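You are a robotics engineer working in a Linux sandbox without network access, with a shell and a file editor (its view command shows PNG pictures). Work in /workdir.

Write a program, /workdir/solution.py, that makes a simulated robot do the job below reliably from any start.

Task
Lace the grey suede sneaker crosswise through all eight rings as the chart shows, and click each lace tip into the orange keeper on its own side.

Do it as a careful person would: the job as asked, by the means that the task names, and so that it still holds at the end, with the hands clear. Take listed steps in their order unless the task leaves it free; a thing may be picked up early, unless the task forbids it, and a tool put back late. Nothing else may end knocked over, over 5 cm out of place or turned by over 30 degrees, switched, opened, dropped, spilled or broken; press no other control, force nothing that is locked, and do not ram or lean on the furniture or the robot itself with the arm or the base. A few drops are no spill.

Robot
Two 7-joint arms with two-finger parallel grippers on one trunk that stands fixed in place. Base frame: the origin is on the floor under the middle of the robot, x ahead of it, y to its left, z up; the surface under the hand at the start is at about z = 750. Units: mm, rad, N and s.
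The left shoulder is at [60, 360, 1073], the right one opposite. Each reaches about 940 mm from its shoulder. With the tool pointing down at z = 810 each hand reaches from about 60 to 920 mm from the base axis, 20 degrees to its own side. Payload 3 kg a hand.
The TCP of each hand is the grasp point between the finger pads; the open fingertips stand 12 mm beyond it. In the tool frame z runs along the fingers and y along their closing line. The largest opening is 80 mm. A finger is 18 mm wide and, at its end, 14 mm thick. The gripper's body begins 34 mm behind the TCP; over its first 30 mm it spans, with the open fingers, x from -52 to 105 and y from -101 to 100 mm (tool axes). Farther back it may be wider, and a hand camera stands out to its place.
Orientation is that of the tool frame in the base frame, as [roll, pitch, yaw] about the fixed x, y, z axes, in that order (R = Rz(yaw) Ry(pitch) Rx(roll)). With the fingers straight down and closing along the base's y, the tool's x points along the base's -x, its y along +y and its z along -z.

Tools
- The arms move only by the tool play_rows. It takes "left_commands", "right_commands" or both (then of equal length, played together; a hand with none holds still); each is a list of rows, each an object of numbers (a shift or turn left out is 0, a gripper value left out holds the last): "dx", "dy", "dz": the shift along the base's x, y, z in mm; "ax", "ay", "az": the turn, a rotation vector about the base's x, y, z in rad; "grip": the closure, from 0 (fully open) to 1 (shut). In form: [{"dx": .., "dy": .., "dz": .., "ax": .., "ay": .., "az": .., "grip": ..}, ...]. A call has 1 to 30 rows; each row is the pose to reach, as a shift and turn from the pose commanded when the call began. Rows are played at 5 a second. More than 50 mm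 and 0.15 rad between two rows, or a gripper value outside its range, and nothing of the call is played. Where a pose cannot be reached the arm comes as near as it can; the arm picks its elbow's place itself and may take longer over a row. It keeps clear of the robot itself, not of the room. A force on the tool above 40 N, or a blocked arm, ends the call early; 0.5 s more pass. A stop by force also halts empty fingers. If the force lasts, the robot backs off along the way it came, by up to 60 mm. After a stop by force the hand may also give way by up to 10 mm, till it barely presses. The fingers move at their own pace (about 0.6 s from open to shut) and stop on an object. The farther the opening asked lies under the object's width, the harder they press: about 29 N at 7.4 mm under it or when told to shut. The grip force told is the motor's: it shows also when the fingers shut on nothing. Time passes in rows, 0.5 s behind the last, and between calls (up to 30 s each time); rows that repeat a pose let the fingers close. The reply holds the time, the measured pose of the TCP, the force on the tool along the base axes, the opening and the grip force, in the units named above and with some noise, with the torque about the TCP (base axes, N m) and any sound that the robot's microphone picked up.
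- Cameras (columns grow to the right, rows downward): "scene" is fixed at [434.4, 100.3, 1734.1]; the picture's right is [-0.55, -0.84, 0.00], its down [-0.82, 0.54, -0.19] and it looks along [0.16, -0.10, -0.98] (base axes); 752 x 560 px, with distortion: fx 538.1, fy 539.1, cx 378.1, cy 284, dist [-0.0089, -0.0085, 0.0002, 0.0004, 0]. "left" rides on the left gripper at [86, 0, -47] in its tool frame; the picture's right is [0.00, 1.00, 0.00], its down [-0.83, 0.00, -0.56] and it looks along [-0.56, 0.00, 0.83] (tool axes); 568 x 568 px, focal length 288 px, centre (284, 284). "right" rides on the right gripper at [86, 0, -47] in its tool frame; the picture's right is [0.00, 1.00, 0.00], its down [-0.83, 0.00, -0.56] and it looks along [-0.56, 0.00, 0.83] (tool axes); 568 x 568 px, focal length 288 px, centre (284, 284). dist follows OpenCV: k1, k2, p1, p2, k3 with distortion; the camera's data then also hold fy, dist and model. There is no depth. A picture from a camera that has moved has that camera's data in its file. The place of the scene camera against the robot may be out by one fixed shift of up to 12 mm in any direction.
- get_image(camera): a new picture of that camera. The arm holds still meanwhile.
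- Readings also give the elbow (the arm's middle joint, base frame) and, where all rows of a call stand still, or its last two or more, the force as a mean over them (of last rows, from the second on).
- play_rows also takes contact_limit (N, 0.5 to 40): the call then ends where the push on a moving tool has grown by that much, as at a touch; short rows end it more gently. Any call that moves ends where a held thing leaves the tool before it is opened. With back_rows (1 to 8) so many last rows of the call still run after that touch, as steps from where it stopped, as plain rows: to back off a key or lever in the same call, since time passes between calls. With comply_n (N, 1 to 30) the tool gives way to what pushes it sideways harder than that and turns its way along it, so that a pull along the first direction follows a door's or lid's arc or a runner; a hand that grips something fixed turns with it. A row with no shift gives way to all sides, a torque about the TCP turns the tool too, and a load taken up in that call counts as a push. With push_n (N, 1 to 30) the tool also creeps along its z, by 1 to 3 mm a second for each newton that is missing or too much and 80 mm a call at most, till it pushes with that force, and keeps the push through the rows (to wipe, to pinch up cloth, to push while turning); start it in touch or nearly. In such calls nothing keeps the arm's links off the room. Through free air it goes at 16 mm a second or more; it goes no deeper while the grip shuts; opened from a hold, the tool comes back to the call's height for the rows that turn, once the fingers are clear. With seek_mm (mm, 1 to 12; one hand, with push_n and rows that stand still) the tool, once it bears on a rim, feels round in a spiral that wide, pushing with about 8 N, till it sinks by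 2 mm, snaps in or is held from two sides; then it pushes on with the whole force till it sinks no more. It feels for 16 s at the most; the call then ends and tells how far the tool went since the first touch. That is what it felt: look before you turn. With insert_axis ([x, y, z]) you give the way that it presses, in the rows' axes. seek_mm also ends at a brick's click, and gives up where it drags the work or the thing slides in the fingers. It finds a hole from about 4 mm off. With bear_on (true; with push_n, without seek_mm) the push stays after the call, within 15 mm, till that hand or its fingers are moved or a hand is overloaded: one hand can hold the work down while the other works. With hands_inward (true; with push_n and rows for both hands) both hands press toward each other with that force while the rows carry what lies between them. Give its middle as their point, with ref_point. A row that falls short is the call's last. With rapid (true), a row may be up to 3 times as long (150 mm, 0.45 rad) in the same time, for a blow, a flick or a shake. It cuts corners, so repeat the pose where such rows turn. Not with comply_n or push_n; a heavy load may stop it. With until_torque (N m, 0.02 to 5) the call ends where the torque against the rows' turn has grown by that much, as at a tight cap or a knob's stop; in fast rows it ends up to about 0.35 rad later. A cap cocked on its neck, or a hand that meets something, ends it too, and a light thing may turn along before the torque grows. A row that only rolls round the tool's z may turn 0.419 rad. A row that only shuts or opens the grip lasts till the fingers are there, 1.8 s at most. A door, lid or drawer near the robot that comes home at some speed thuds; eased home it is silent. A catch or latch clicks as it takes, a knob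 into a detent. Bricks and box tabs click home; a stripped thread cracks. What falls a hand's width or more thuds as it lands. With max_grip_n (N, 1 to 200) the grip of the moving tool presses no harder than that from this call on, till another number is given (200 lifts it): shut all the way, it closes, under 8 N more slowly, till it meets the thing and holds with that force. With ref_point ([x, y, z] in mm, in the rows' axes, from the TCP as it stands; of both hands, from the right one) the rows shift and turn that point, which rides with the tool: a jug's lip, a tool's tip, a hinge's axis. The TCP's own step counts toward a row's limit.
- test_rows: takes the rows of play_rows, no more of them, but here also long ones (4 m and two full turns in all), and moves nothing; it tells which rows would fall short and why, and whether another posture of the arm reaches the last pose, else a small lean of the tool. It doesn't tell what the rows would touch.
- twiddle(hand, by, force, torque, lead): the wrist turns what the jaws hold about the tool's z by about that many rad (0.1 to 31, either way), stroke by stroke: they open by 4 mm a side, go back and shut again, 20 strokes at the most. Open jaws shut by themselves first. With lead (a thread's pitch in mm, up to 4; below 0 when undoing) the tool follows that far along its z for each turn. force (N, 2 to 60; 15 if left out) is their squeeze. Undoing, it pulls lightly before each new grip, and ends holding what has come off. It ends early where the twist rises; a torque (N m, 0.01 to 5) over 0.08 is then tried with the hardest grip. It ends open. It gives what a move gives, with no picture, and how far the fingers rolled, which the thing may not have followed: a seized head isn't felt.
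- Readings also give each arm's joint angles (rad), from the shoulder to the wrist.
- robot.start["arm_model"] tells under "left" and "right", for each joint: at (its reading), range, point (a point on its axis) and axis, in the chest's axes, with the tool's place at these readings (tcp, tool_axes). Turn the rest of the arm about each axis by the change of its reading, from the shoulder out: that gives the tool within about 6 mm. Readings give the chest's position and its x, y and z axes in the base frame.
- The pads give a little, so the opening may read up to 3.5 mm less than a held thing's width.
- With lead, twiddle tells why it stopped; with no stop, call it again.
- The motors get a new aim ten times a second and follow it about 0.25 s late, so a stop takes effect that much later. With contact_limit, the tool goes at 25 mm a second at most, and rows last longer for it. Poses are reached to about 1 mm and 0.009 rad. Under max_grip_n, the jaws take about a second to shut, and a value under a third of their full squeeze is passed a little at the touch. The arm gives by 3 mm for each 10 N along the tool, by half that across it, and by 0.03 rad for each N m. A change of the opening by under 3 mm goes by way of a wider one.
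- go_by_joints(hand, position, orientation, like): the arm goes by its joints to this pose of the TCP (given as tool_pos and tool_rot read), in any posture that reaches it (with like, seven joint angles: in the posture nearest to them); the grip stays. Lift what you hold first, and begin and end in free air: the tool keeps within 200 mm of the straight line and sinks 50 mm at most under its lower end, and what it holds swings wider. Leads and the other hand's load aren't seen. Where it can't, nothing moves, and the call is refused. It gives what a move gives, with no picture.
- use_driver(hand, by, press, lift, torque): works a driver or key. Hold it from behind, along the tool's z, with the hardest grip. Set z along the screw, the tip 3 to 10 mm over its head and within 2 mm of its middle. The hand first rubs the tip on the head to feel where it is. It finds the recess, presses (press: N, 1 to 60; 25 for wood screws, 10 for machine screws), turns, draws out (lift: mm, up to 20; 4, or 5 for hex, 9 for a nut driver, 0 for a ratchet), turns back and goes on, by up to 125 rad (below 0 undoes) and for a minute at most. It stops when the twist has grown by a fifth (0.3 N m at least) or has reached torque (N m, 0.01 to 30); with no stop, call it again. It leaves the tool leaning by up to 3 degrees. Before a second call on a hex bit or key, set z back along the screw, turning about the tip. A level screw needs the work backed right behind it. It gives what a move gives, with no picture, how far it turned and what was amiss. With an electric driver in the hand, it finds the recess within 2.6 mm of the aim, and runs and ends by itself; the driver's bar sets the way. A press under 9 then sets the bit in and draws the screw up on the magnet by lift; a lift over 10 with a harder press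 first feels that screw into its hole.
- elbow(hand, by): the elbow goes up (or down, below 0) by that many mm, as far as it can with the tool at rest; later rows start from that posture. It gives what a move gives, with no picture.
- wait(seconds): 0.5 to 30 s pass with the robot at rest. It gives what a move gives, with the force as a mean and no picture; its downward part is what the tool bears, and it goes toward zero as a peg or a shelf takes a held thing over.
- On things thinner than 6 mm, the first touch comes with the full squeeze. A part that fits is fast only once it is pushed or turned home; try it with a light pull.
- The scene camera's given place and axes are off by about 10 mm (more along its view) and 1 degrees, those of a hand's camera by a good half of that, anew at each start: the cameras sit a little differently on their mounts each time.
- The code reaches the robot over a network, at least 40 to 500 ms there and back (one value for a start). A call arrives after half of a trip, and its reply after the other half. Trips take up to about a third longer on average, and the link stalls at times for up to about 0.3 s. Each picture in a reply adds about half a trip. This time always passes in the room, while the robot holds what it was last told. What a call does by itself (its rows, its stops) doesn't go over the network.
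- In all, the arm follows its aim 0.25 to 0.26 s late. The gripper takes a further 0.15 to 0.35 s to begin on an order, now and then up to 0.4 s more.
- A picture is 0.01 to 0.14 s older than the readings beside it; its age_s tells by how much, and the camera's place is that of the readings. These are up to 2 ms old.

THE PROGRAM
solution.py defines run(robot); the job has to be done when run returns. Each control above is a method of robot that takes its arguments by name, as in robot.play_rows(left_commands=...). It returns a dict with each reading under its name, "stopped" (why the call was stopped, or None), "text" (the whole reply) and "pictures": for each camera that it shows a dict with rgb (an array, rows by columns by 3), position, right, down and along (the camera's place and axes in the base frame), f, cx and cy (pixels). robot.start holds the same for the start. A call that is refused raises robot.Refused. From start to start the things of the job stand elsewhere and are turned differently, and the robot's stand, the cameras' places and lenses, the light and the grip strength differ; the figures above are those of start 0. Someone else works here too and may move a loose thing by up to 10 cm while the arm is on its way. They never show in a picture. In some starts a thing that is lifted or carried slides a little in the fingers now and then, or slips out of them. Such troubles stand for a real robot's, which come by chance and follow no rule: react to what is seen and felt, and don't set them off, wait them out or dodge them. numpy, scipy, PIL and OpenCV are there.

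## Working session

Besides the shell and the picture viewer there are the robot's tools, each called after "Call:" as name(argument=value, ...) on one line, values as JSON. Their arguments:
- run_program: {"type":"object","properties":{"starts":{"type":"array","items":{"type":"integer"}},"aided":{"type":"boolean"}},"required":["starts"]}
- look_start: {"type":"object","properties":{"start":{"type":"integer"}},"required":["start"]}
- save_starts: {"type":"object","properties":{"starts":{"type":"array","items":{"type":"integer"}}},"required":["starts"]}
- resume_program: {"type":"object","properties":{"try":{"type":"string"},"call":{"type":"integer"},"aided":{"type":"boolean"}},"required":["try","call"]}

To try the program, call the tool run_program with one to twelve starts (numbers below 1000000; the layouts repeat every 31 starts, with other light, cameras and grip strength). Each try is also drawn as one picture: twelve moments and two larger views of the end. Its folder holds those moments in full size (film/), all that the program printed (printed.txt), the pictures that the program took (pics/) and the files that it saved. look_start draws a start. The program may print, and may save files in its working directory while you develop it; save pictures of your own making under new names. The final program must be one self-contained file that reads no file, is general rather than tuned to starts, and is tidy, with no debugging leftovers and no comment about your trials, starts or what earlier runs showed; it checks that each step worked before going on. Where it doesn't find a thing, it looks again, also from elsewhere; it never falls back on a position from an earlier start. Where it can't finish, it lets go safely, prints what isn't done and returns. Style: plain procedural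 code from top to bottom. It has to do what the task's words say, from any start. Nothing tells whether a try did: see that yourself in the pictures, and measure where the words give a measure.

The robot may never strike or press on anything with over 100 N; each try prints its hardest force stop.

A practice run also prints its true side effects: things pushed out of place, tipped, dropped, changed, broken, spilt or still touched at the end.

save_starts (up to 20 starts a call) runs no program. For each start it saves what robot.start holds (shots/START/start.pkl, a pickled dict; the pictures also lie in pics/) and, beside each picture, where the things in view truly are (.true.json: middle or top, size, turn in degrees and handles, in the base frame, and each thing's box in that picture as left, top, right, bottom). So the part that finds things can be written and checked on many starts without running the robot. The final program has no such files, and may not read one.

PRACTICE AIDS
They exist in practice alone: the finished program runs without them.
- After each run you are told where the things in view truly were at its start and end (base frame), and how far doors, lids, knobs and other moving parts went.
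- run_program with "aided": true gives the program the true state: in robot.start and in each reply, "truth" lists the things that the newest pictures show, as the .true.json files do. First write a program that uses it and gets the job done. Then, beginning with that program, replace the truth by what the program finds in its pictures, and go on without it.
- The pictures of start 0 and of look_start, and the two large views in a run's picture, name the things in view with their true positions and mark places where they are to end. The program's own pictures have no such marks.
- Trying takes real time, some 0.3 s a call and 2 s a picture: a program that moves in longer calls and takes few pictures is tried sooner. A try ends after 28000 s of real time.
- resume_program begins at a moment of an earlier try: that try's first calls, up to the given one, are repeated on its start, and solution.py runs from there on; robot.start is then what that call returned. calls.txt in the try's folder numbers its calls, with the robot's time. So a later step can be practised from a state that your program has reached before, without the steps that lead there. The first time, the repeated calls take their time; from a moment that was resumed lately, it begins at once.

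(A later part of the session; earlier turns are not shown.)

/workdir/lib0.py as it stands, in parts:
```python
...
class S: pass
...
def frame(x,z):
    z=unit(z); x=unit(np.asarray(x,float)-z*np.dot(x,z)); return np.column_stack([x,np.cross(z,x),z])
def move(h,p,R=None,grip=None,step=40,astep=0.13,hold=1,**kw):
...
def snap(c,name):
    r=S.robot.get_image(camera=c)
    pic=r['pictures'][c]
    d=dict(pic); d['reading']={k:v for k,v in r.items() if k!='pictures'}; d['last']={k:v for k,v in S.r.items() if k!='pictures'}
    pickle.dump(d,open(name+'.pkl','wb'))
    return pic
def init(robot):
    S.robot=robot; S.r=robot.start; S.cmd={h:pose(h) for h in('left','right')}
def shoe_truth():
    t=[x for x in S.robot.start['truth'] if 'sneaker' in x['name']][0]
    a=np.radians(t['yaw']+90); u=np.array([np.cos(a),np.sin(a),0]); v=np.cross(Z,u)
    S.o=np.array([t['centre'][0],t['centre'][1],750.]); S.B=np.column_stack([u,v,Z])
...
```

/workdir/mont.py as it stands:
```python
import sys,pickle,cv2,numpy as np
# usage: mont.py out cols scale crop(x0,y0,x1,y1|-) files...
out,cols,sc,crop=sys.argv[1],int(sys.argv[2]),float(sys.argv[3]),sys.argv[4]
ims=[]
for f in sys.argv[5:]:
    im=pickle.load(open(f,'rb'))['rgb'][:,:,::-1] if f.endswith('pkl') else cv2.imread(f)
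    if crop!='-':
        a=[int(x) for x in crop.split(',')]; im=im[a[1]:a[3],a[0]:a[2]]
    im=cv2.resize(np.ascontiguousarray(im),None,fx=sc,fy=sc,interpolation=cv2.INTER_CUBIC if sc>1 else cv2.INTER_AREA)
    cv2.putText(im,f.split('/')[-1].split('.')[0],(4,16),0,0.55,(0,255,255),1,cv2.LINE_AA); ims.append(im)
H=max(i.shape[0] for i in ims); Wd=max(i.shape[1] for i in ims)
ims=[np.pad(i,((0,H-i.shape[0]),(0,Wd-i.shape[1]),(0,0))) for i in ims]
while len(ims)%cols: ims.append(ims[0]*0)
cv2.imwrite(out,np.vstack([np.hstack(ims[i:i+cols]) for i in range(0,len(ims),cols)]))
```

View /workdir/tmp/a.png

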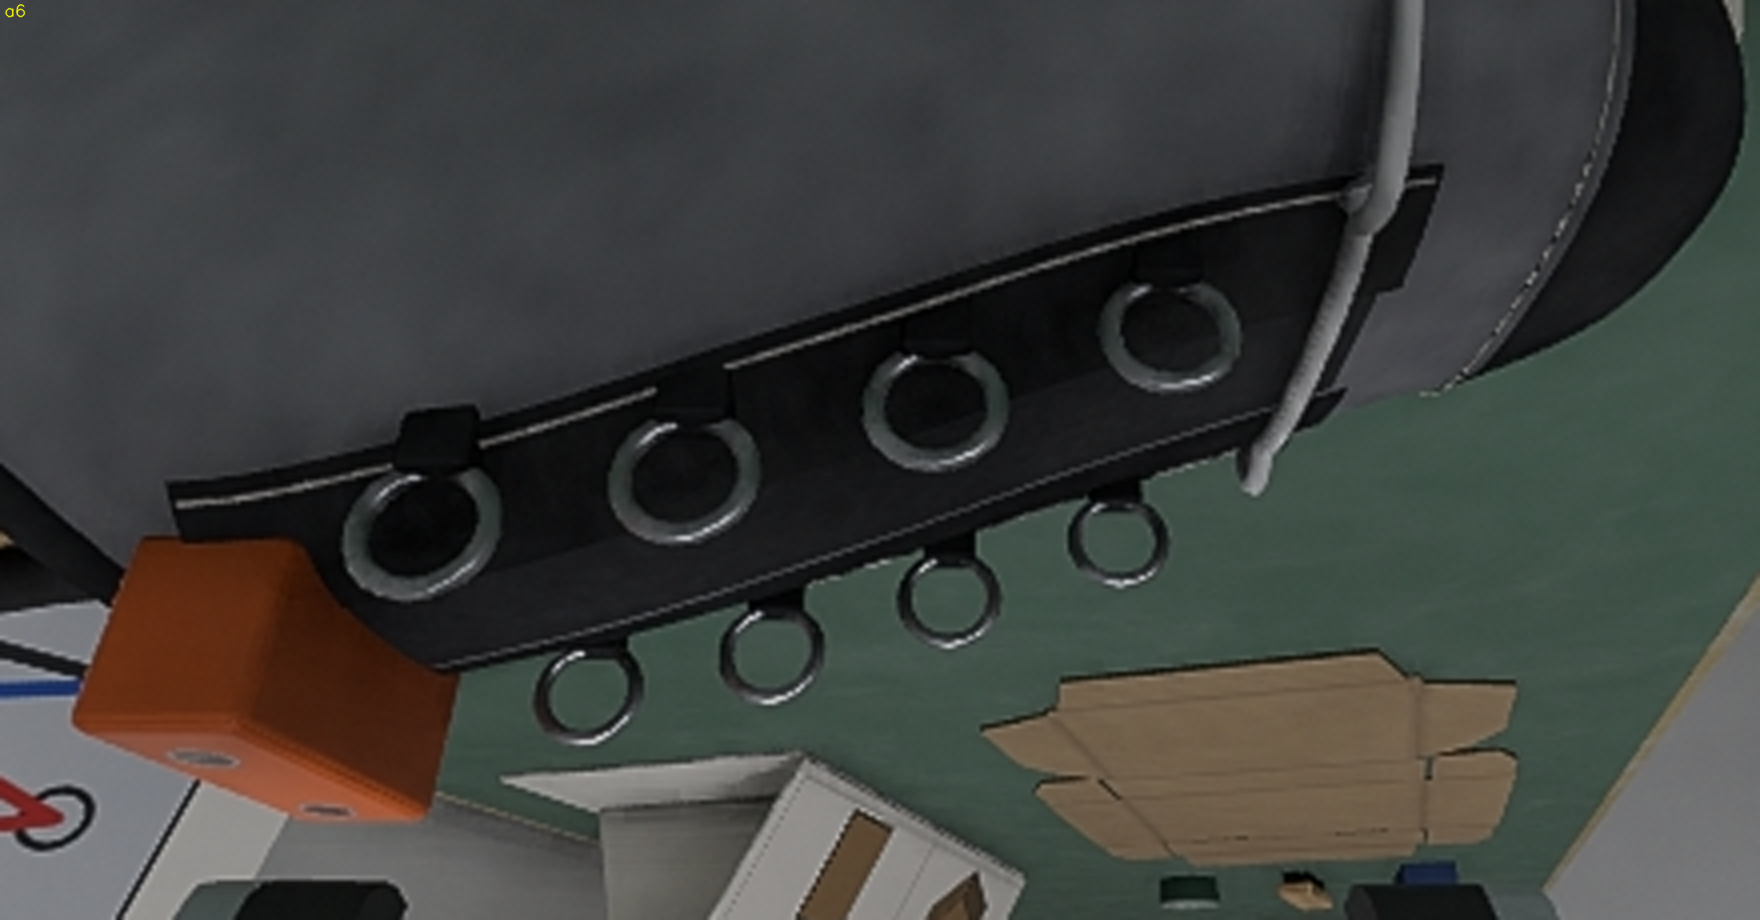

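View /workdir/tmp/b.png

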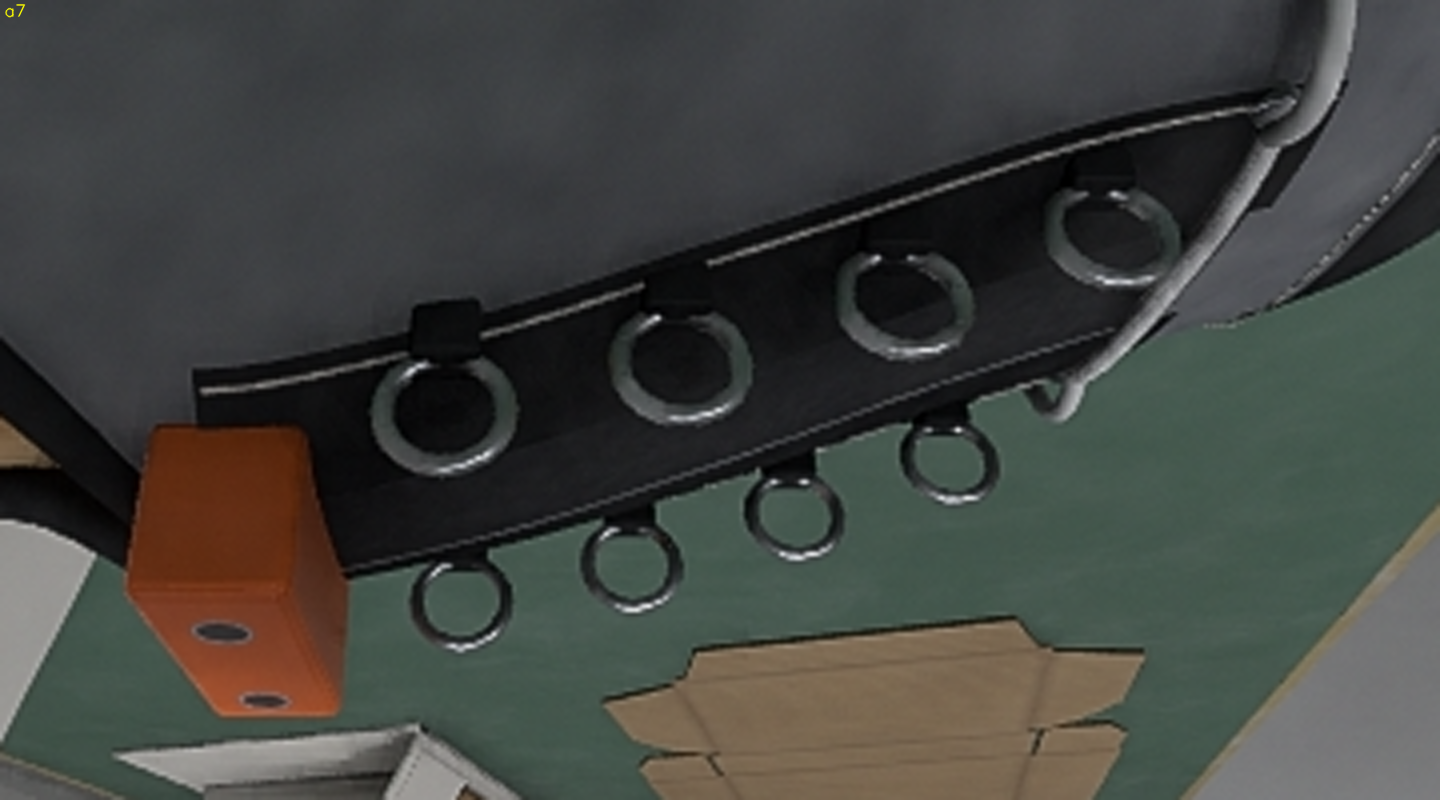

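View /workdir/tmp/c.png

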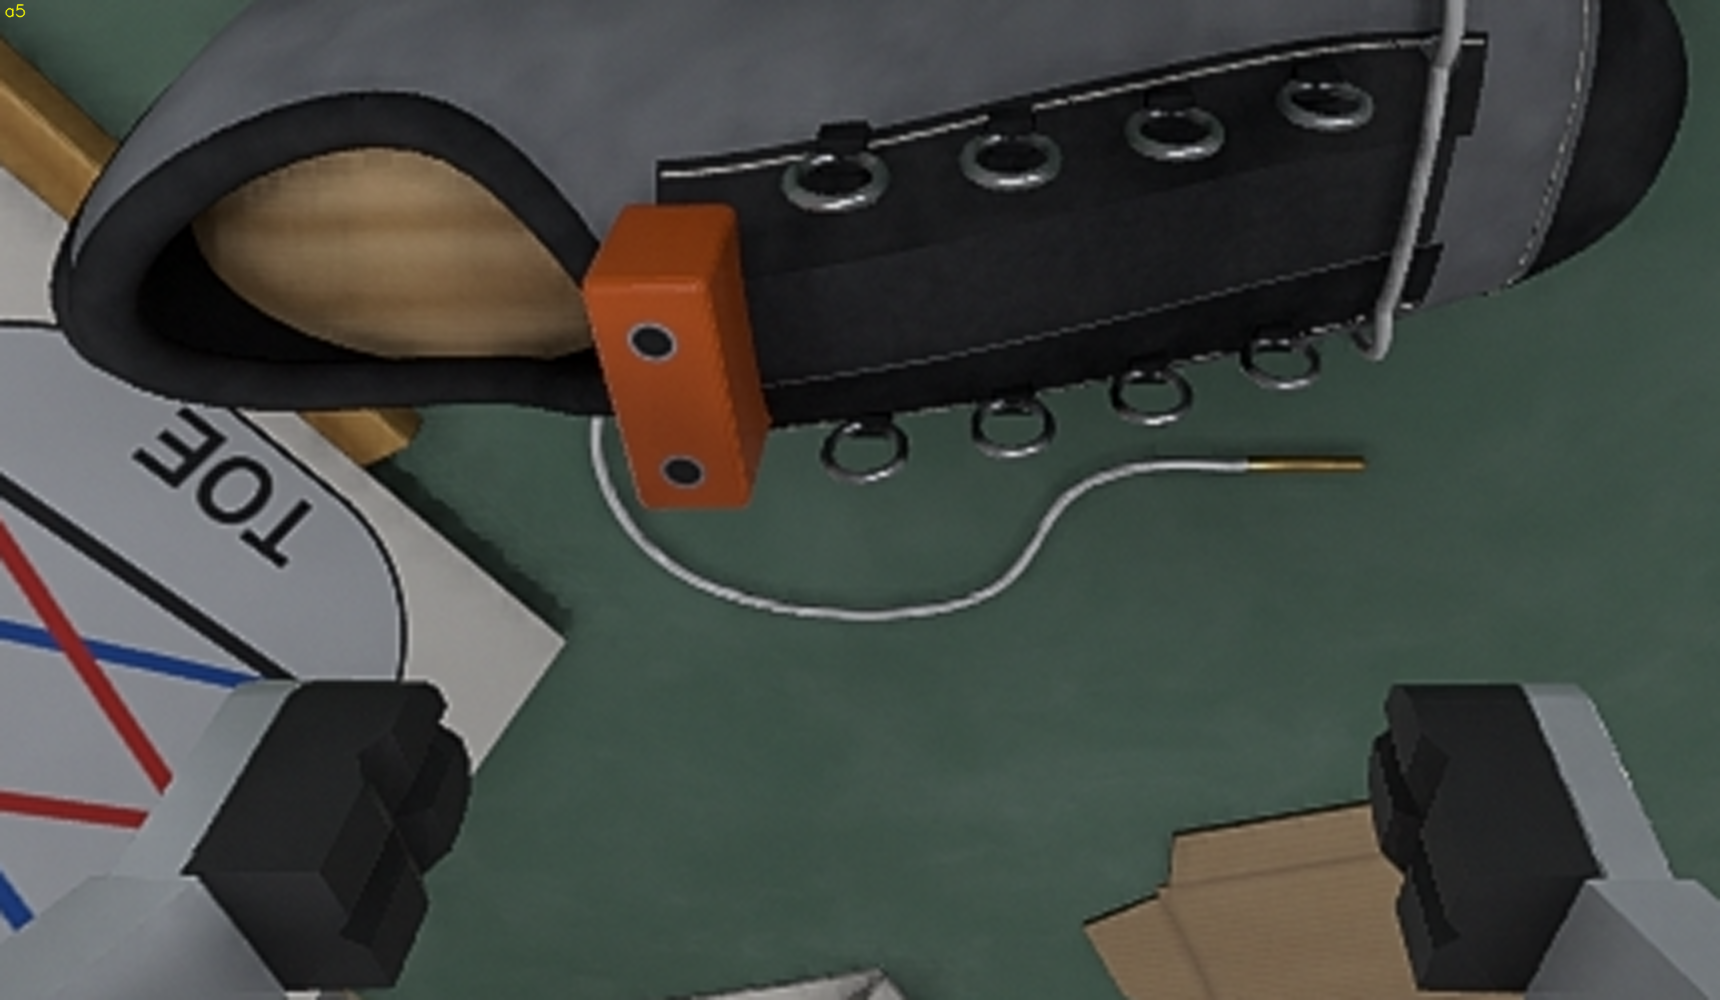

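```bash
cd /workdir; python3 mont.py tmp/a.png 1 5 170,0,370,360 runs/004_start0/a2.pkl; python3 mont.py tmp/b.png 1 5 170,70,410,390 runs/004_start0/a4.pkl;  python3 mont.py tmp/c.png 1 6 170,200,400,350 runs/004_start0/a8.pkl
```

```text
(no output)
```

View /workdir/tmp/a.png

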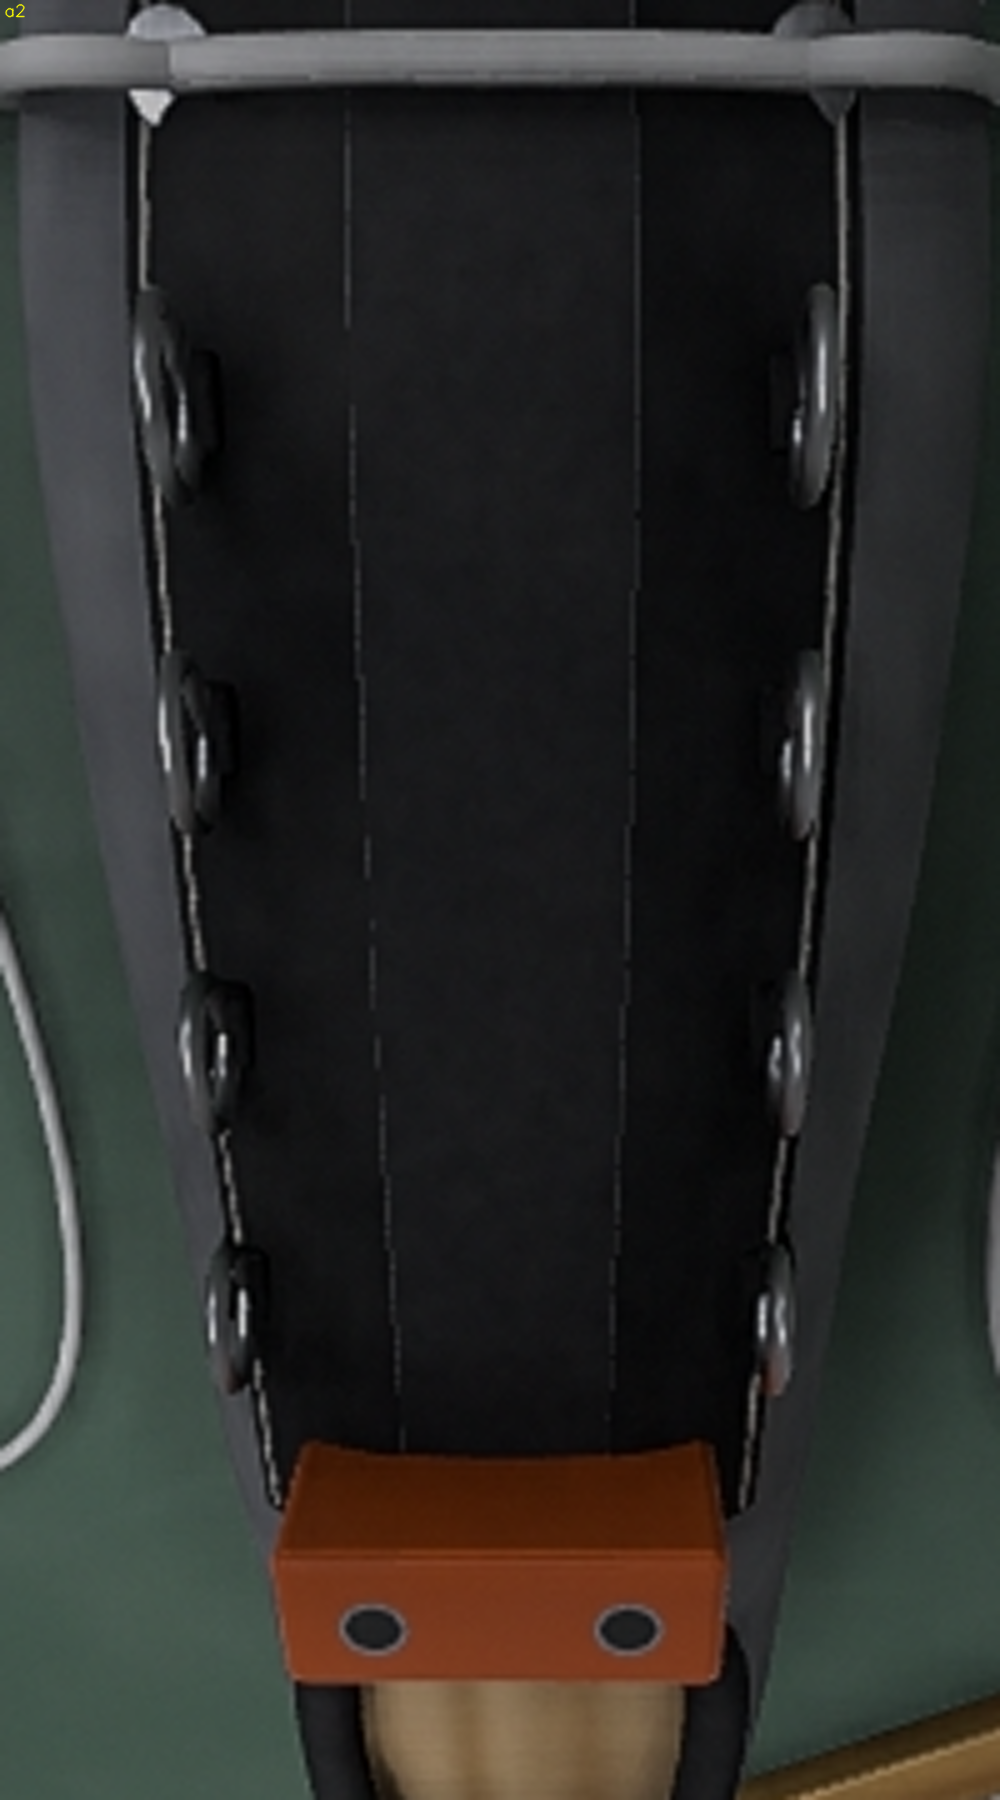

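View /workdir/tmp/b.png

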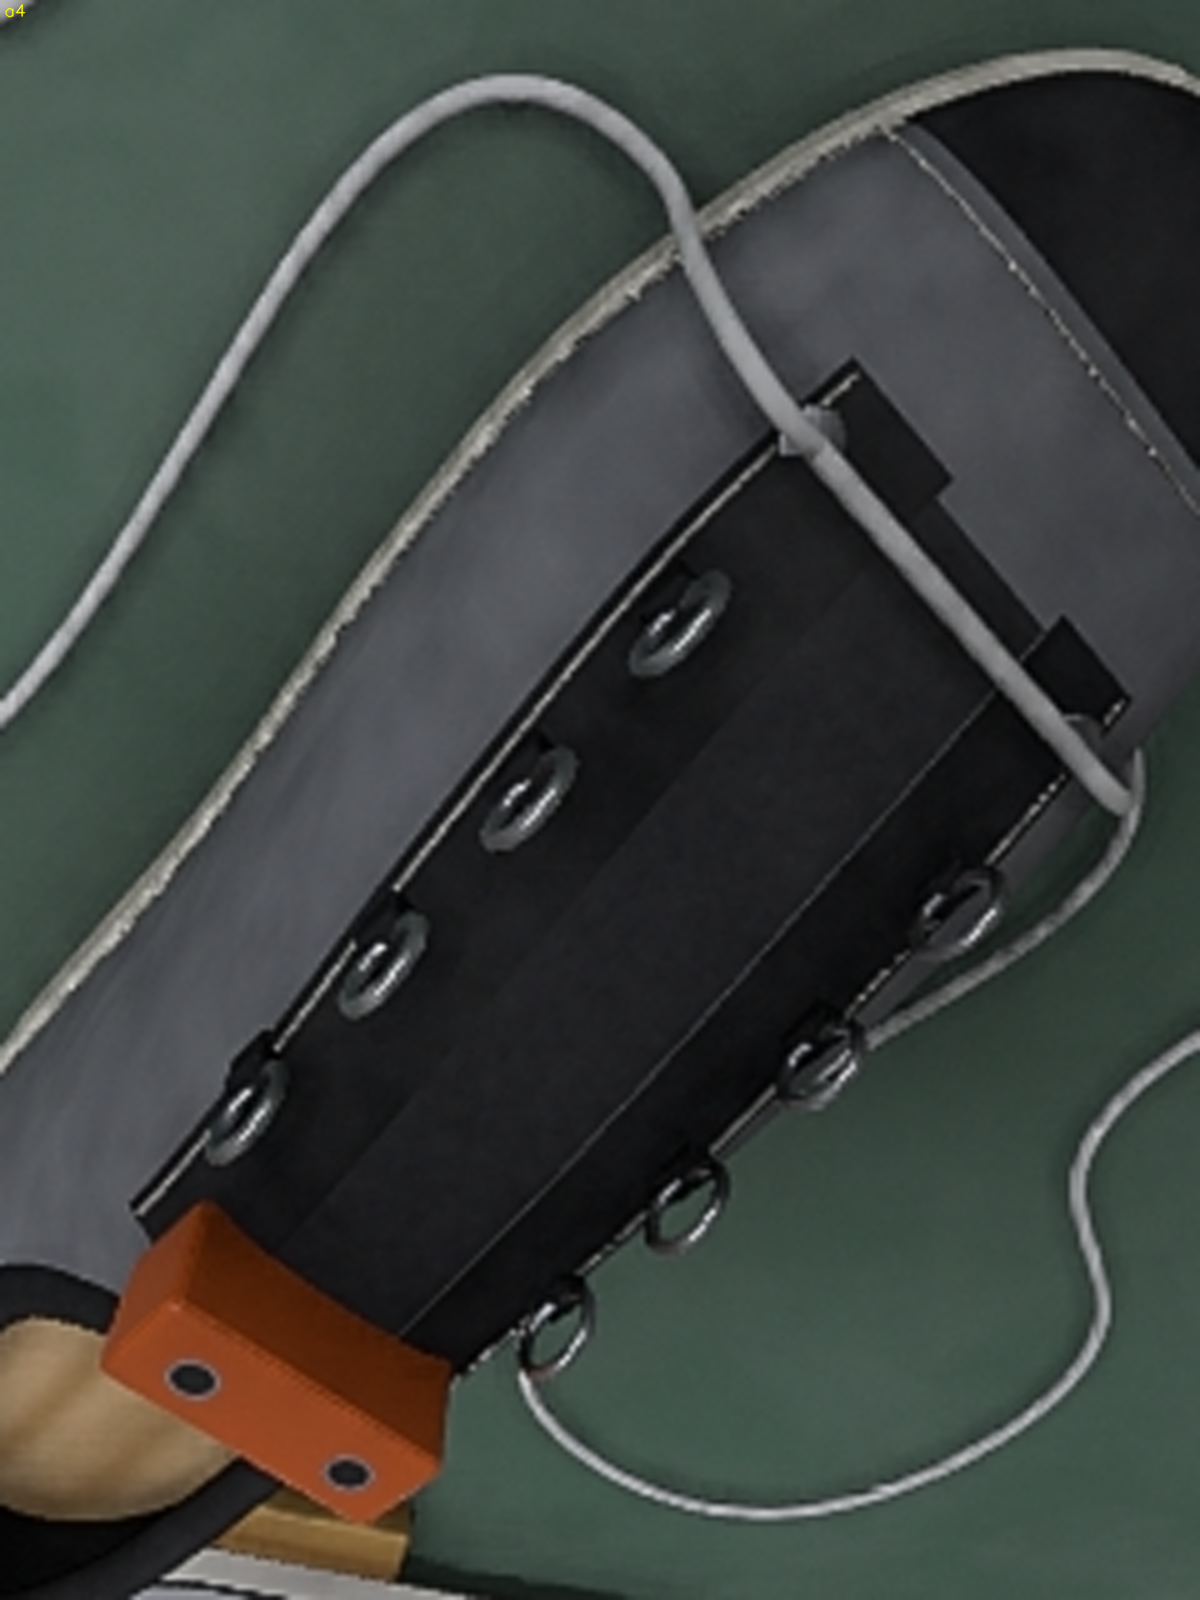

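View /workdir/tmp/c.png

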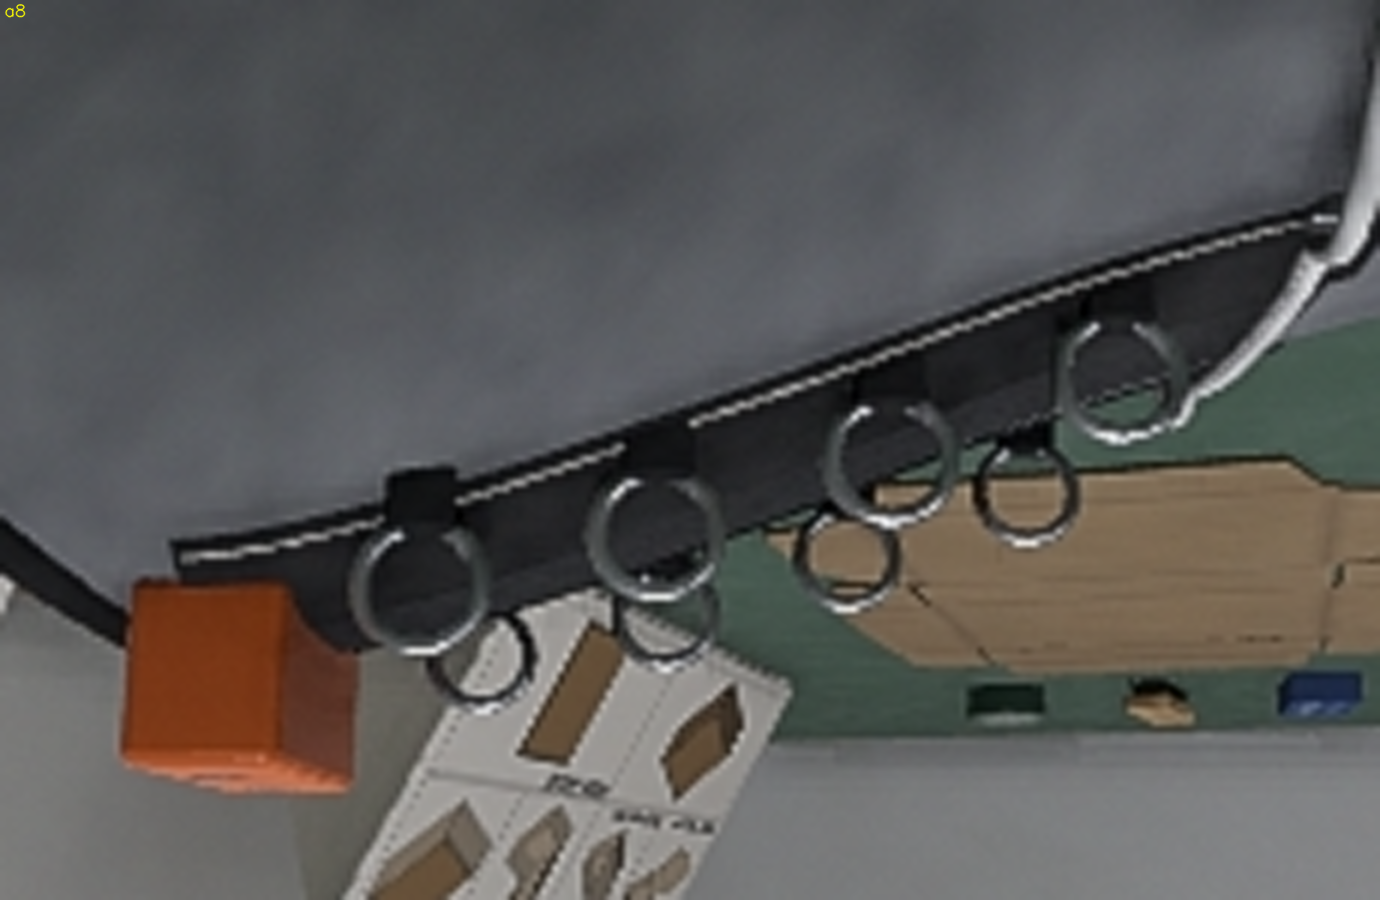

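```bash
cd /workdir; cat > tmp/tri.py <<'E'
import pickle,numpy as np
from scipy.optimize import least_squares
from scipy.spatial.transform import Rotation as Rot
np.set_printoptions(precision=2,suppress=True,linewidth=150)
# names: R = v<0 (near), L = v>0 ; 1 = toe
obs={}
def add(v,x0,y0,s,d):
    for k,(x,y) in d.items(): obs[(v,k)]=np.array([x0+(x+.5)/s-.5,y0+(y+.5)/s-.5])
add('a6',40,170,4,dict(R4=(421,531),R3=(684,476),R2=(936,406),R1=(1170,332),L4=(588,692),L3=(772,652),L2=(949,596),L1=(1118,538),HR=(204,758),HL=(322,810),AR=(1368,228),AL=(1254,482)))
add('a7',160,170,4,dict(R4=(444,411),R3=(681,364),R2=(905,301),R1=(1113,232),L4=(461,602),L3=(632,564),L2=(794,514),L1=(950,459),HR=(221,632),HL=(264,701),AR=(1278,138),AL=(1062,410)))
add('a5',30,220,4,dict(R4=(835,178),R3=(1010,158),R2=(1175,131),R1=(1324,102),L4=(864,449),L3=(1013,425),L2=(1151,394),L1=(1280,360),HR=(652,342),HL=(682,471)))
add('a2',170,0,5,dict(R1=(168,394),R2=(186,742),R3=(208,1052),R4=(231,1318),L1=(815,394),L2=(803,744),L3=(789,1053),L4=(773,1320),HR=(374,1629),HL=(628,1629),AR=(165,60),AL=(812,60)))
add('a4',170,70,5,dict(R1=(680,623),R2=(528,797),R3=(382,963),R4=(245,1112),L1=(958,913),L2=(820,1063),L3=(686,1203),L4=(557,1329),HR=(192,1379),HL=(348,1474)))
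add('a8',170,200,6,dict(R4=(420,587),R3=(655,534),R2=(890,461),R1=(1123,379),L4=(482,660),L3=(664,615),L2=(848,558),L1=(1027,494)))
P={v:pickle.load(open(f'runs/004_start0/{v}.pkl','rb')) for v,_ in obs}
names=sorted({k for _,k in obs})
a=np.radians(-63); B=np.array([[np.cos(a),-np.sin(a),0],[np.sin(a),np.cos(a),0],[0,0,1]]); o=np.array([639,-31,750.])
def res(x,free_f=True):
    r=[]
    for (v,k),uv in obs.items():
        p=P[v]; C=np.column_stack([p['right'],p['down'],p['along']])
        X=o+B@x[8+3*names.index(k):][:3]
        q=Rot.from_rotvec(x[3:6]).as_matrix().T@(C.T@(X-p['position'])-x[:3])
        n=q[:2]/q[2]; n=n*(1+x[7]*n@n)
        r+=list(n*p['f']*(1+x[6])+[p['cx']-.5,p['cy']-.5]-uv)
    return np.array(r+[x[6]*W,x[7]*W])
for W in (1e4,1):
    x=np.r_[np.zeros(8),np.tile([0,0,80.],len(names))]
    s=least_squares(res,x)
    print('rms',np.std(s.fun),s.x[:3],np.degrees(s.x[3:6]),s.x[6:8]*100)
    for i,k in enumerate(names): print(k,s.x[8+3*i:][:3])
for v,p in P.items():
    r=p['reading']; R=Rot.from_euler('xyz',r['left_tool_rot']).as_matrix()
    print(v,R.T@(p['position']-r['left_tool_pos']),(R.T@p['along']).round(4).tolist(),p['age_s'])
print(P['a6']['reading'].keys())
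E
python3 tmp/tri.py
```

```text
rms 0.46853832570719756 [ 8.09 -1.49 -2.32] [ 0.13  0.12 -0.2 ] [-0.  0.]
AL [-81.7   27.28  72.3 ]
AR [-83.24 -28.51  67.31]
HL [ 43.81  12.85 126.43]
HR [ 43.83 -12.85 126.36]
L1 [-59.34  27.81  81.93]
L2 [-33.2   27.9   91.63]
L3 [ -7.31  27.81 100.31]
L4 [ 18.7   27.74 106.63]
R1 [-59.22 -28.34  82.26]
R2 [-33.15 -28.33  92.13]
R3 [ -7.04 -28.15 100.62]
R4 [ 18.96 -28.11 106.84]
rms 0.41590794556003785 [ 8.25 -1.19  0.43] [ 0.24  0.05 -0.28] [-2.35  0.18]
AL [-81.83  27.02  72.34]
AR [-83.27 -28.74  67.33]
HL [ 44.    12.89 126.72]
HR [ 43.89 -12.87 126.59]
L1 [-59.59  27.7   81.94]
L2 [-33.36  27.87  91.72]
L3 [ -7.32  27.84 100.47]
L4 [ 18.87  27.81 106.83]
R1 [-59.32 -28.55  82.25]
R2 [-33.21 -28.54  92.21]
R3 [ -7.05 -28.35 100.78]
R4 [ 18.99 -28.28 107.05]Traceback (most recent call last):
  File "/workdir/tmp/tri.py", line 33, in <module>
    r=p['reading']; R=Rot.from_euler('xyz',r['left_tool_rot']).as_matrix()
                                           ~^^^^^^^^^^^^^^^^^
KeyError: 'left_tool_rot'
```

```bash
cd /workdir; cat > e2.py <<'E'
def run(robot):
    init(robot); shoe_truth()
    a=np.radians(50)
    Rr=frame([0,-np.cos(a),-np.sin(a)],[0,np.sin(a),-np.cos(a)])
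    move('right',[520,-200,1080],Rr,hold=2)
    print(S.r['text'])
    for i,ang in enumerate([180,135,90,45,0,-90+360]):
        t=np.radians(ang)
        if i==5: move('left',[520,20,1000],frame([-1,0,0],-Z)) if False else None
        if i==5:
            move('left',[520,20,1000],frame([0,1,0],-Z)); move('left',[520,20,1000],frame([-1,0,0],-Z))
        move('left',[520,20,1000],frame([np.cos(t),np.sin(t),0],-Z),grip=0.9,hold=3)
        snap('right','h%d'%i)
    snap('left','hl')
    move('left',[520,20,1000],frame([-1,0,0],-Z),hold=2)
    move('right',[520,-100,1060],hold=2); snap('right','h6')
    move('left',[520,20,1000],frame([0,1,0],-Z),hold=2); snap('right','h7')
    print(S.r['text'])
    print(robot.test_rows(right_commands=[dict(dy=10.*i,dz=-5.*i) for i in range(1,13)]))
E
cat lib0.py e2.py > solution.py
```

```text
(no output)
```

Call:
run_program(starts=[0], aided=true)

```text
start 0: the program ran to its end; ended at 38 s after 22 calls; force stops 0; side effects: none; picture: runs/005_start0/film.png
truly, at the start (base frame, mm): white shoelace middle [752.0, 16.0, 757.0]; brass lace tip middle [714.0, 116.0, 753.0], turned -153.0 degrees; white shoelace middle [534.0, -96.0, 757.0]; brass lace tip middle [474.0, -7.0, 753.0], turned -153.0 degrees; grey suede sneaker middle [639.0, -31.0, 812.0], turned -153.0 degrees; lacing chart middle [812.0, -266.0, 892.0], turned -125.0 degrees
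truly, at the end (base frame, mm): white shoelace middle [752.0, 16.0, 757.0]; brass lace tip middle [714.0, 116.0, 753.0], turned -153.0 degrees; white shoelace middle [534.0, -96.0, 757.0]; brass lace tip middle [474.0, -7.0, 753.0], turned -153.0 degrees; grey suede sneaker middle [639.0, -31.0, 812.0], turned -153.0 degrees; lacing chart middle [812.0, -266.0, 892.0], turned -125.0 degrees

right_tool_pos: [520.0, -200.1, 1080.1]
right_tool_rot: [-3.138, 0.873, -1.576]
right_force: [-0.1, 0.2, -0.1]
right_mean force: [0.2, 0.41, 0.19]
right_moment: [0.0, -0.01, 0.01]
right_grip_width: 79.9
right_gripper_force: 0.0
right_joint angles: [0.585, -0.222, -0.485, 2.395, 0.918, 1.054, -1.983]
right_elbow: [85.3, -390.9, 1395.3]
right joints allow a turn about the tool's z of: [4.014, -2.967]
chest position: [0.1, -0.1, 1073.0]
chest axes: [[1.0, 0.0, 0.0], [0.0, 1.0, 0.0], [0.0, 0.0, 1.0]]
move left stopped None err [-3.2  0.   0.7] 0.002
move left stopped None err [ 3.5  0.5 -0.9] 0.007
clock: 37.5
left_tool_pos: [519.7, 19.6, 1000.2]
left_tool_rot: [3.14, -0.009, 1.571]
left_force: [0.4, -0.7, -0.5]
left_mean force: [-0.25, -0.32, 0.07]
left_moment: [0.03, 0.01, 0.0]
left_grip_width: 8.2
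left_gripper_force: 0.1
left_joint angles: [1.091, 0.166, -0.466, 2.068, 0.082, 0.929, -0.99]
left_elbow: [150.7, 268.2, 1372.5]
right_tool_pos: [518.6, -100.3, 1061.6]
right_tool_rot: [-3.138, 0.873, -1.568]
right_force: [-0.5, -0.8, -0.3]
right_mean force: [0.19, 0.01, -0.06]
right_moment: [0.0, 0.01, -0.01]
right_grip_width: 79.9
right_gripper_force: 0.1
right_joint angles: [0.689, -0.124, -0.363, 2.363, 1.082, 0.909, -1.965]
right_elbow: [105.7, -361.7, 1395.7]
left joints allow a turn about the tool's z of: [2.618, -3.142]
chest position: [0.1, -0.1, 1073.0]
chest axes: [[1.0, 0.0, 0.0], [0.0, 1.0, 0.0], [0.0, 0.0, 1.0]]
{'stopped': None, 'text': 'every row is in reach', 'every row is in reach': '', 'truth': [{'name': 'white shoelace', 'centre': [752.0, 16.0, 757.0], 'corners': [[722.0, 100.0, 753.0], [625.0, 57.0, 816.0], [789.0, -80.0, 752.0], [853.0, -14.0, 752.0]], 'top_z': 818.0}, {'name': 'brass lace tip', 'centre': [714.0, 116.0, 753.0], 'size': [5.0, 5.0, 36.0], 'yaw': -153.0, 'tilt': 90, 'foot_top_z': [750.0, 755.0]}, {'name': 'white shoelace', 'centre': [534.0, -96.0, 757.0], 'corners': [[482.0, -23.0, 753.0], [499.0, -196.0, 752.0], [591.0, -183.0, 752.0], [575.0, 31.0, 816.0]], 'top_z': 818.0}, {'name': 'brass lace tip', 'centre': [474.0, -7.0, 753.0], 'size': [5.0, 5.0, 36.0], 'yaw': -153.0, 'tilt': 90, 'foot_top_z': [750.0, 755.0]}, {'name': 'grey suede sneaker', 'centre': [639.0, -31.0, 812.0], 'size': [110.0, 304.0, 125.0], 'yaw': -153.0, 'tilt': 0, 'foot_top_z': [750.0, 875.0]}, {'name': 'lacing chart', 'centre': [812.0, -266.0, 892.0], 'size': [420.0, 150.0, 285.0], 'yaw': -125.0, 'tilt': 0, 'foot_top_z': [750.0, 1035.0]}], 'pictures': {}}
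```

```bash
cd /workdir; d=$(ls -d runs/*|tail -1); python3 mont.py tmp/a.png 3 1 - $d/h?.pkl; grep move $d/printed.txt
```

```text
move left stopped None err [-3.2  0.   0.7] 0.002
move left stopped None err [ 3.5  0.5 -0.9] 0.007
```

View /workdir/tmp/a.png

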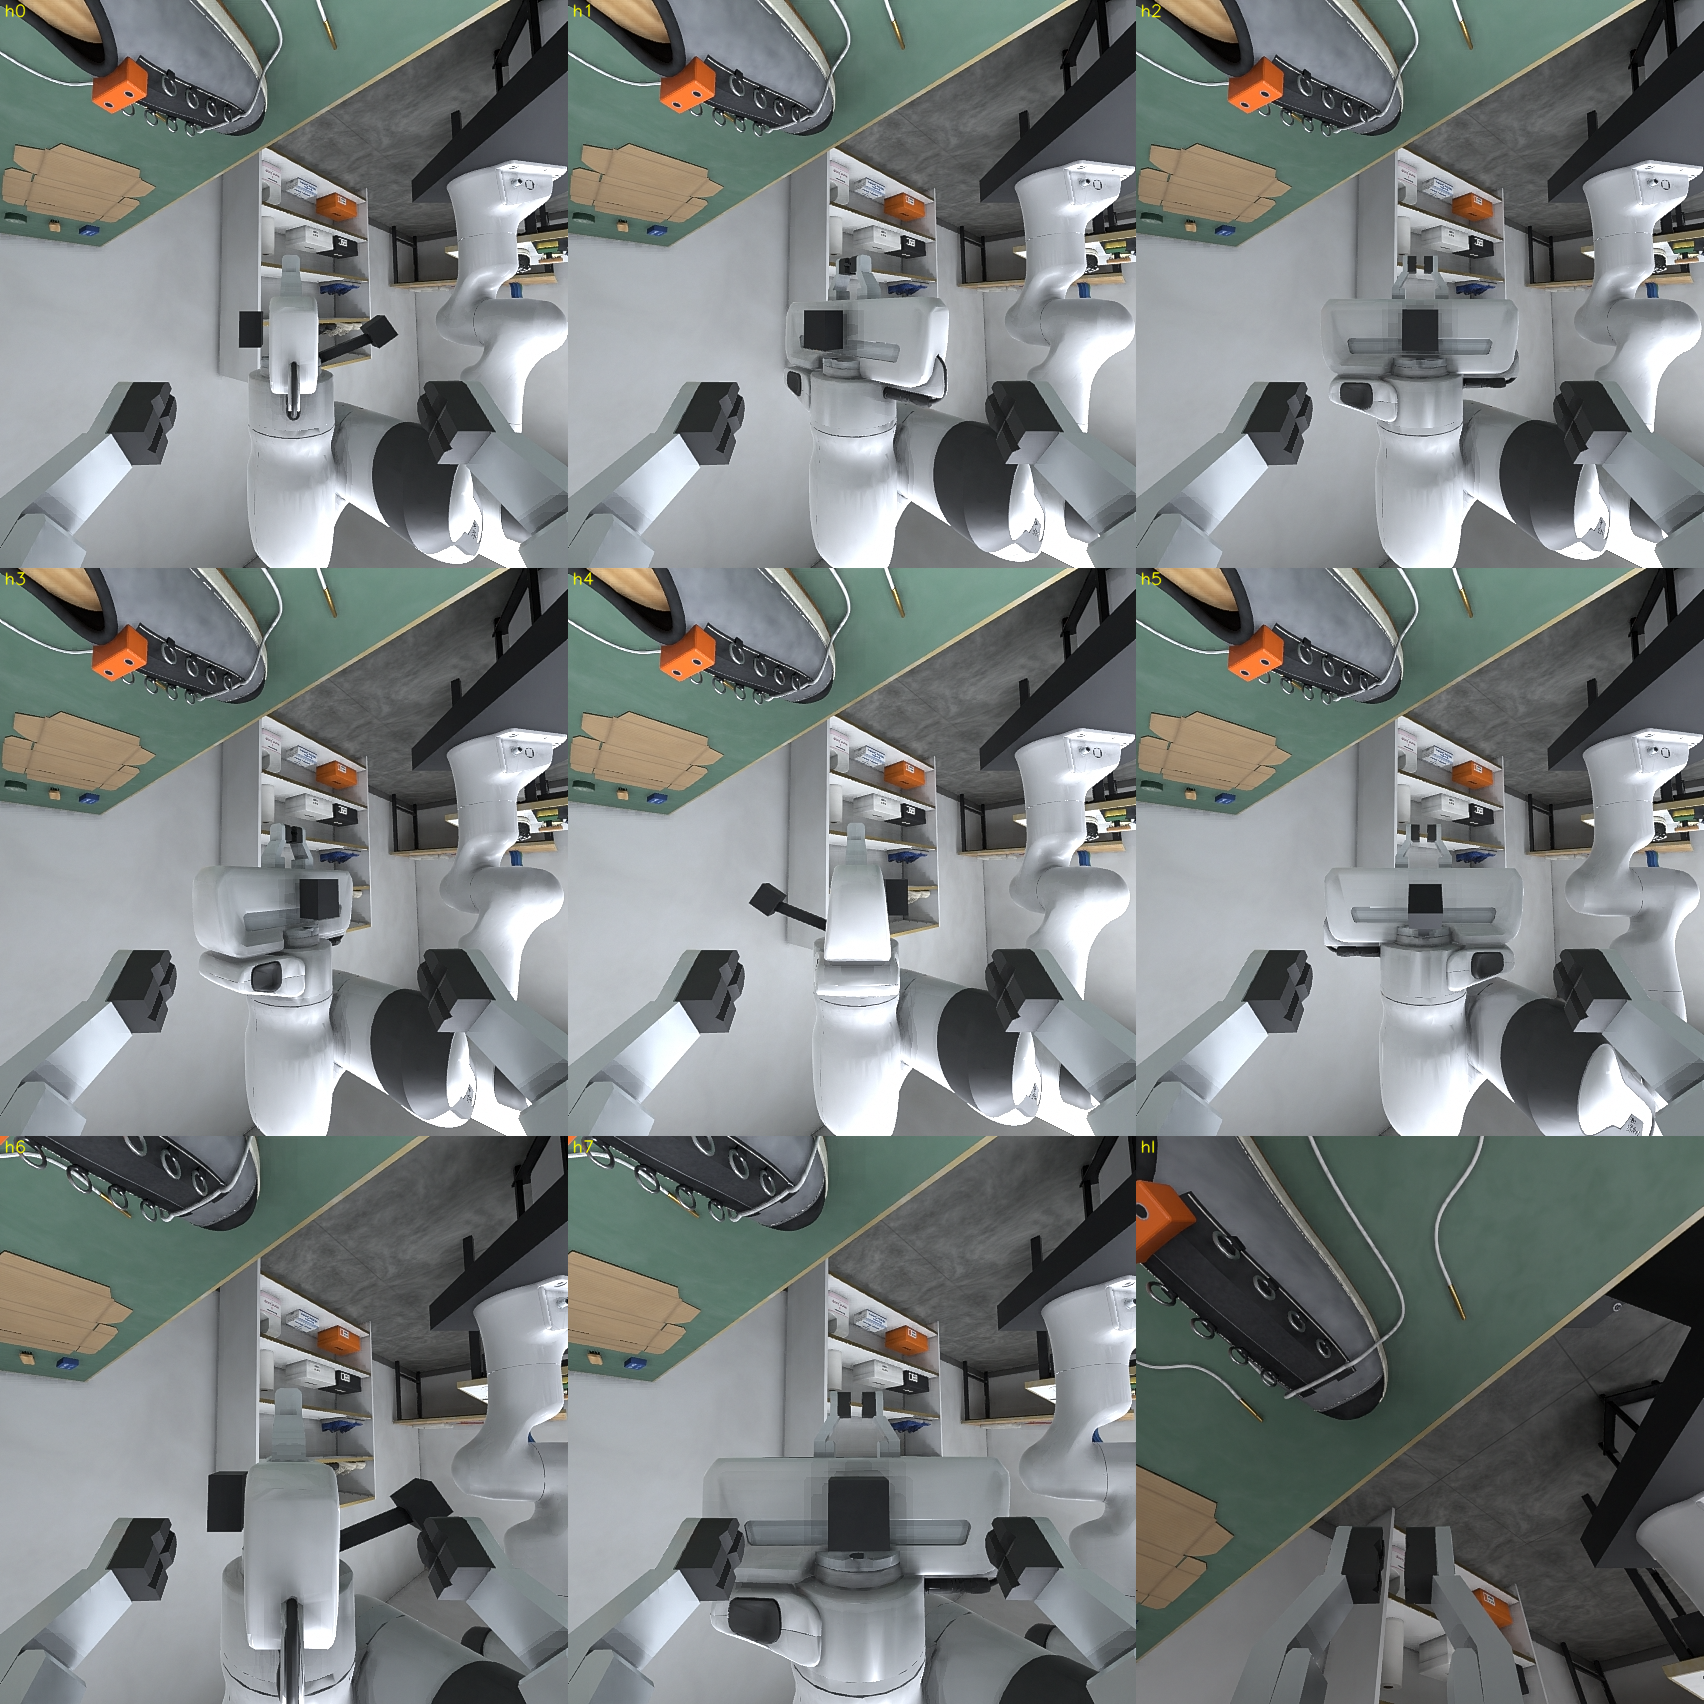

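```bash
cd /workdir; d=runs/005_start0; python3 mont.py tmp/a.png 2 4 190,230,410,450 $d/h6.pkl $d/h7.pkl; cat > tmp/p.py <<'E'
import pickle,numpy as np
from scipy.spatial.transform import Rotation as Rot
np.set_printoptions(precision=3,suppress=True)
for n,h in(('h6','right'),('h0','right'),('hl','left')):
    p=pickle.load(open(f'runs/005_start0/{n}.pkl','rb'));r=p['last']
    R=Rot.from_euler('xyz',r[h+'_tool_rot']).as_matrix()
    print(R.T@(p['position']-r[h+'_tool_pos']),(R.T@p['along']),R.T@p['right'],p['age_s'],p['f'])
    print({k:v for k,v in p['reading'].items() if k!='truth'}); print(r.keys())
E
python3 tmp/p.py
```

```text
[ 85.673  -0.514 -46.919] [-0.563 -0.     0.827] [0.001 1.    0.001] 0.05 287.5
{'stopped': None, 'text': 'taken', 'taken': ''}
dict_keys(['stopped', 'text', 'clock', 'left_tool_pos', 'left_tool_rot', 'left_force', 'left_mean force', 'left_moment', 'left_grip_width', 'left_gripper_force', 'left_joint angles', 'left_elbow', 'right_tool_pos', 'right_tool_rot', 'right_force', 'right_mean force', 'right_moment', 'right_grip_width', 'right_gripper_force', 'right_joint angles', 'right_elbow', "right joints allow a turn about the tool's z of", 'chest position', 'chest axes', 'truth'])
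[ 85.621  -0.514 -46.702] [-0.563  0.     0.827] [0.001 1.    0.   ] 0.032 287.5
{'stopped': None, 'text': 'taken', 'taken': ''}
dict_keys(['stopped', 'text', 'clock', 'left_tool_pos', 'left_tool_rot', 'left_force', 'left_mean force', 'left_moment', 'left_grip_width', 'left_gripper_force', 'left_joint angles', 'left_elbow', 'right_tool_pos', 'right_tool_rot', 'right_force', 'right_mean force', 'right_moment', 'right_grip_width', 'right_gripper_force', 'right_joint angles', 'right_elbow', "left joints allow a turn about the tool's z of", 'chest position', 'chest axes', 'truth'])
[ 86.794  -0.848 -47.13 ] [-0.562 -0.002  0.827] [-0.002  1.     0.001] 0.043 287.5
{'stopped': None, 'text': 'taken', 'taken': ''}
dict_keys(['stopped', 'text', 'clock', 'left_tool_pos', 'left_tool_rot', 'left_force', 'left_mean force', 'left_moment', 'left_grip_width', 'left_gripper_force', 'left_joint angles', 'left_elbow', 'right_tool_pos', 'right_tool_rot', 'right_force', 'right_mean force', 'right_moment', 'right_grip_width', 'right_gripper_force', 'right_joint angles', 'right_elbow', "left joints allow a turn about the tool's z of", 'chest position', 'chest axes', 'truth'])
```

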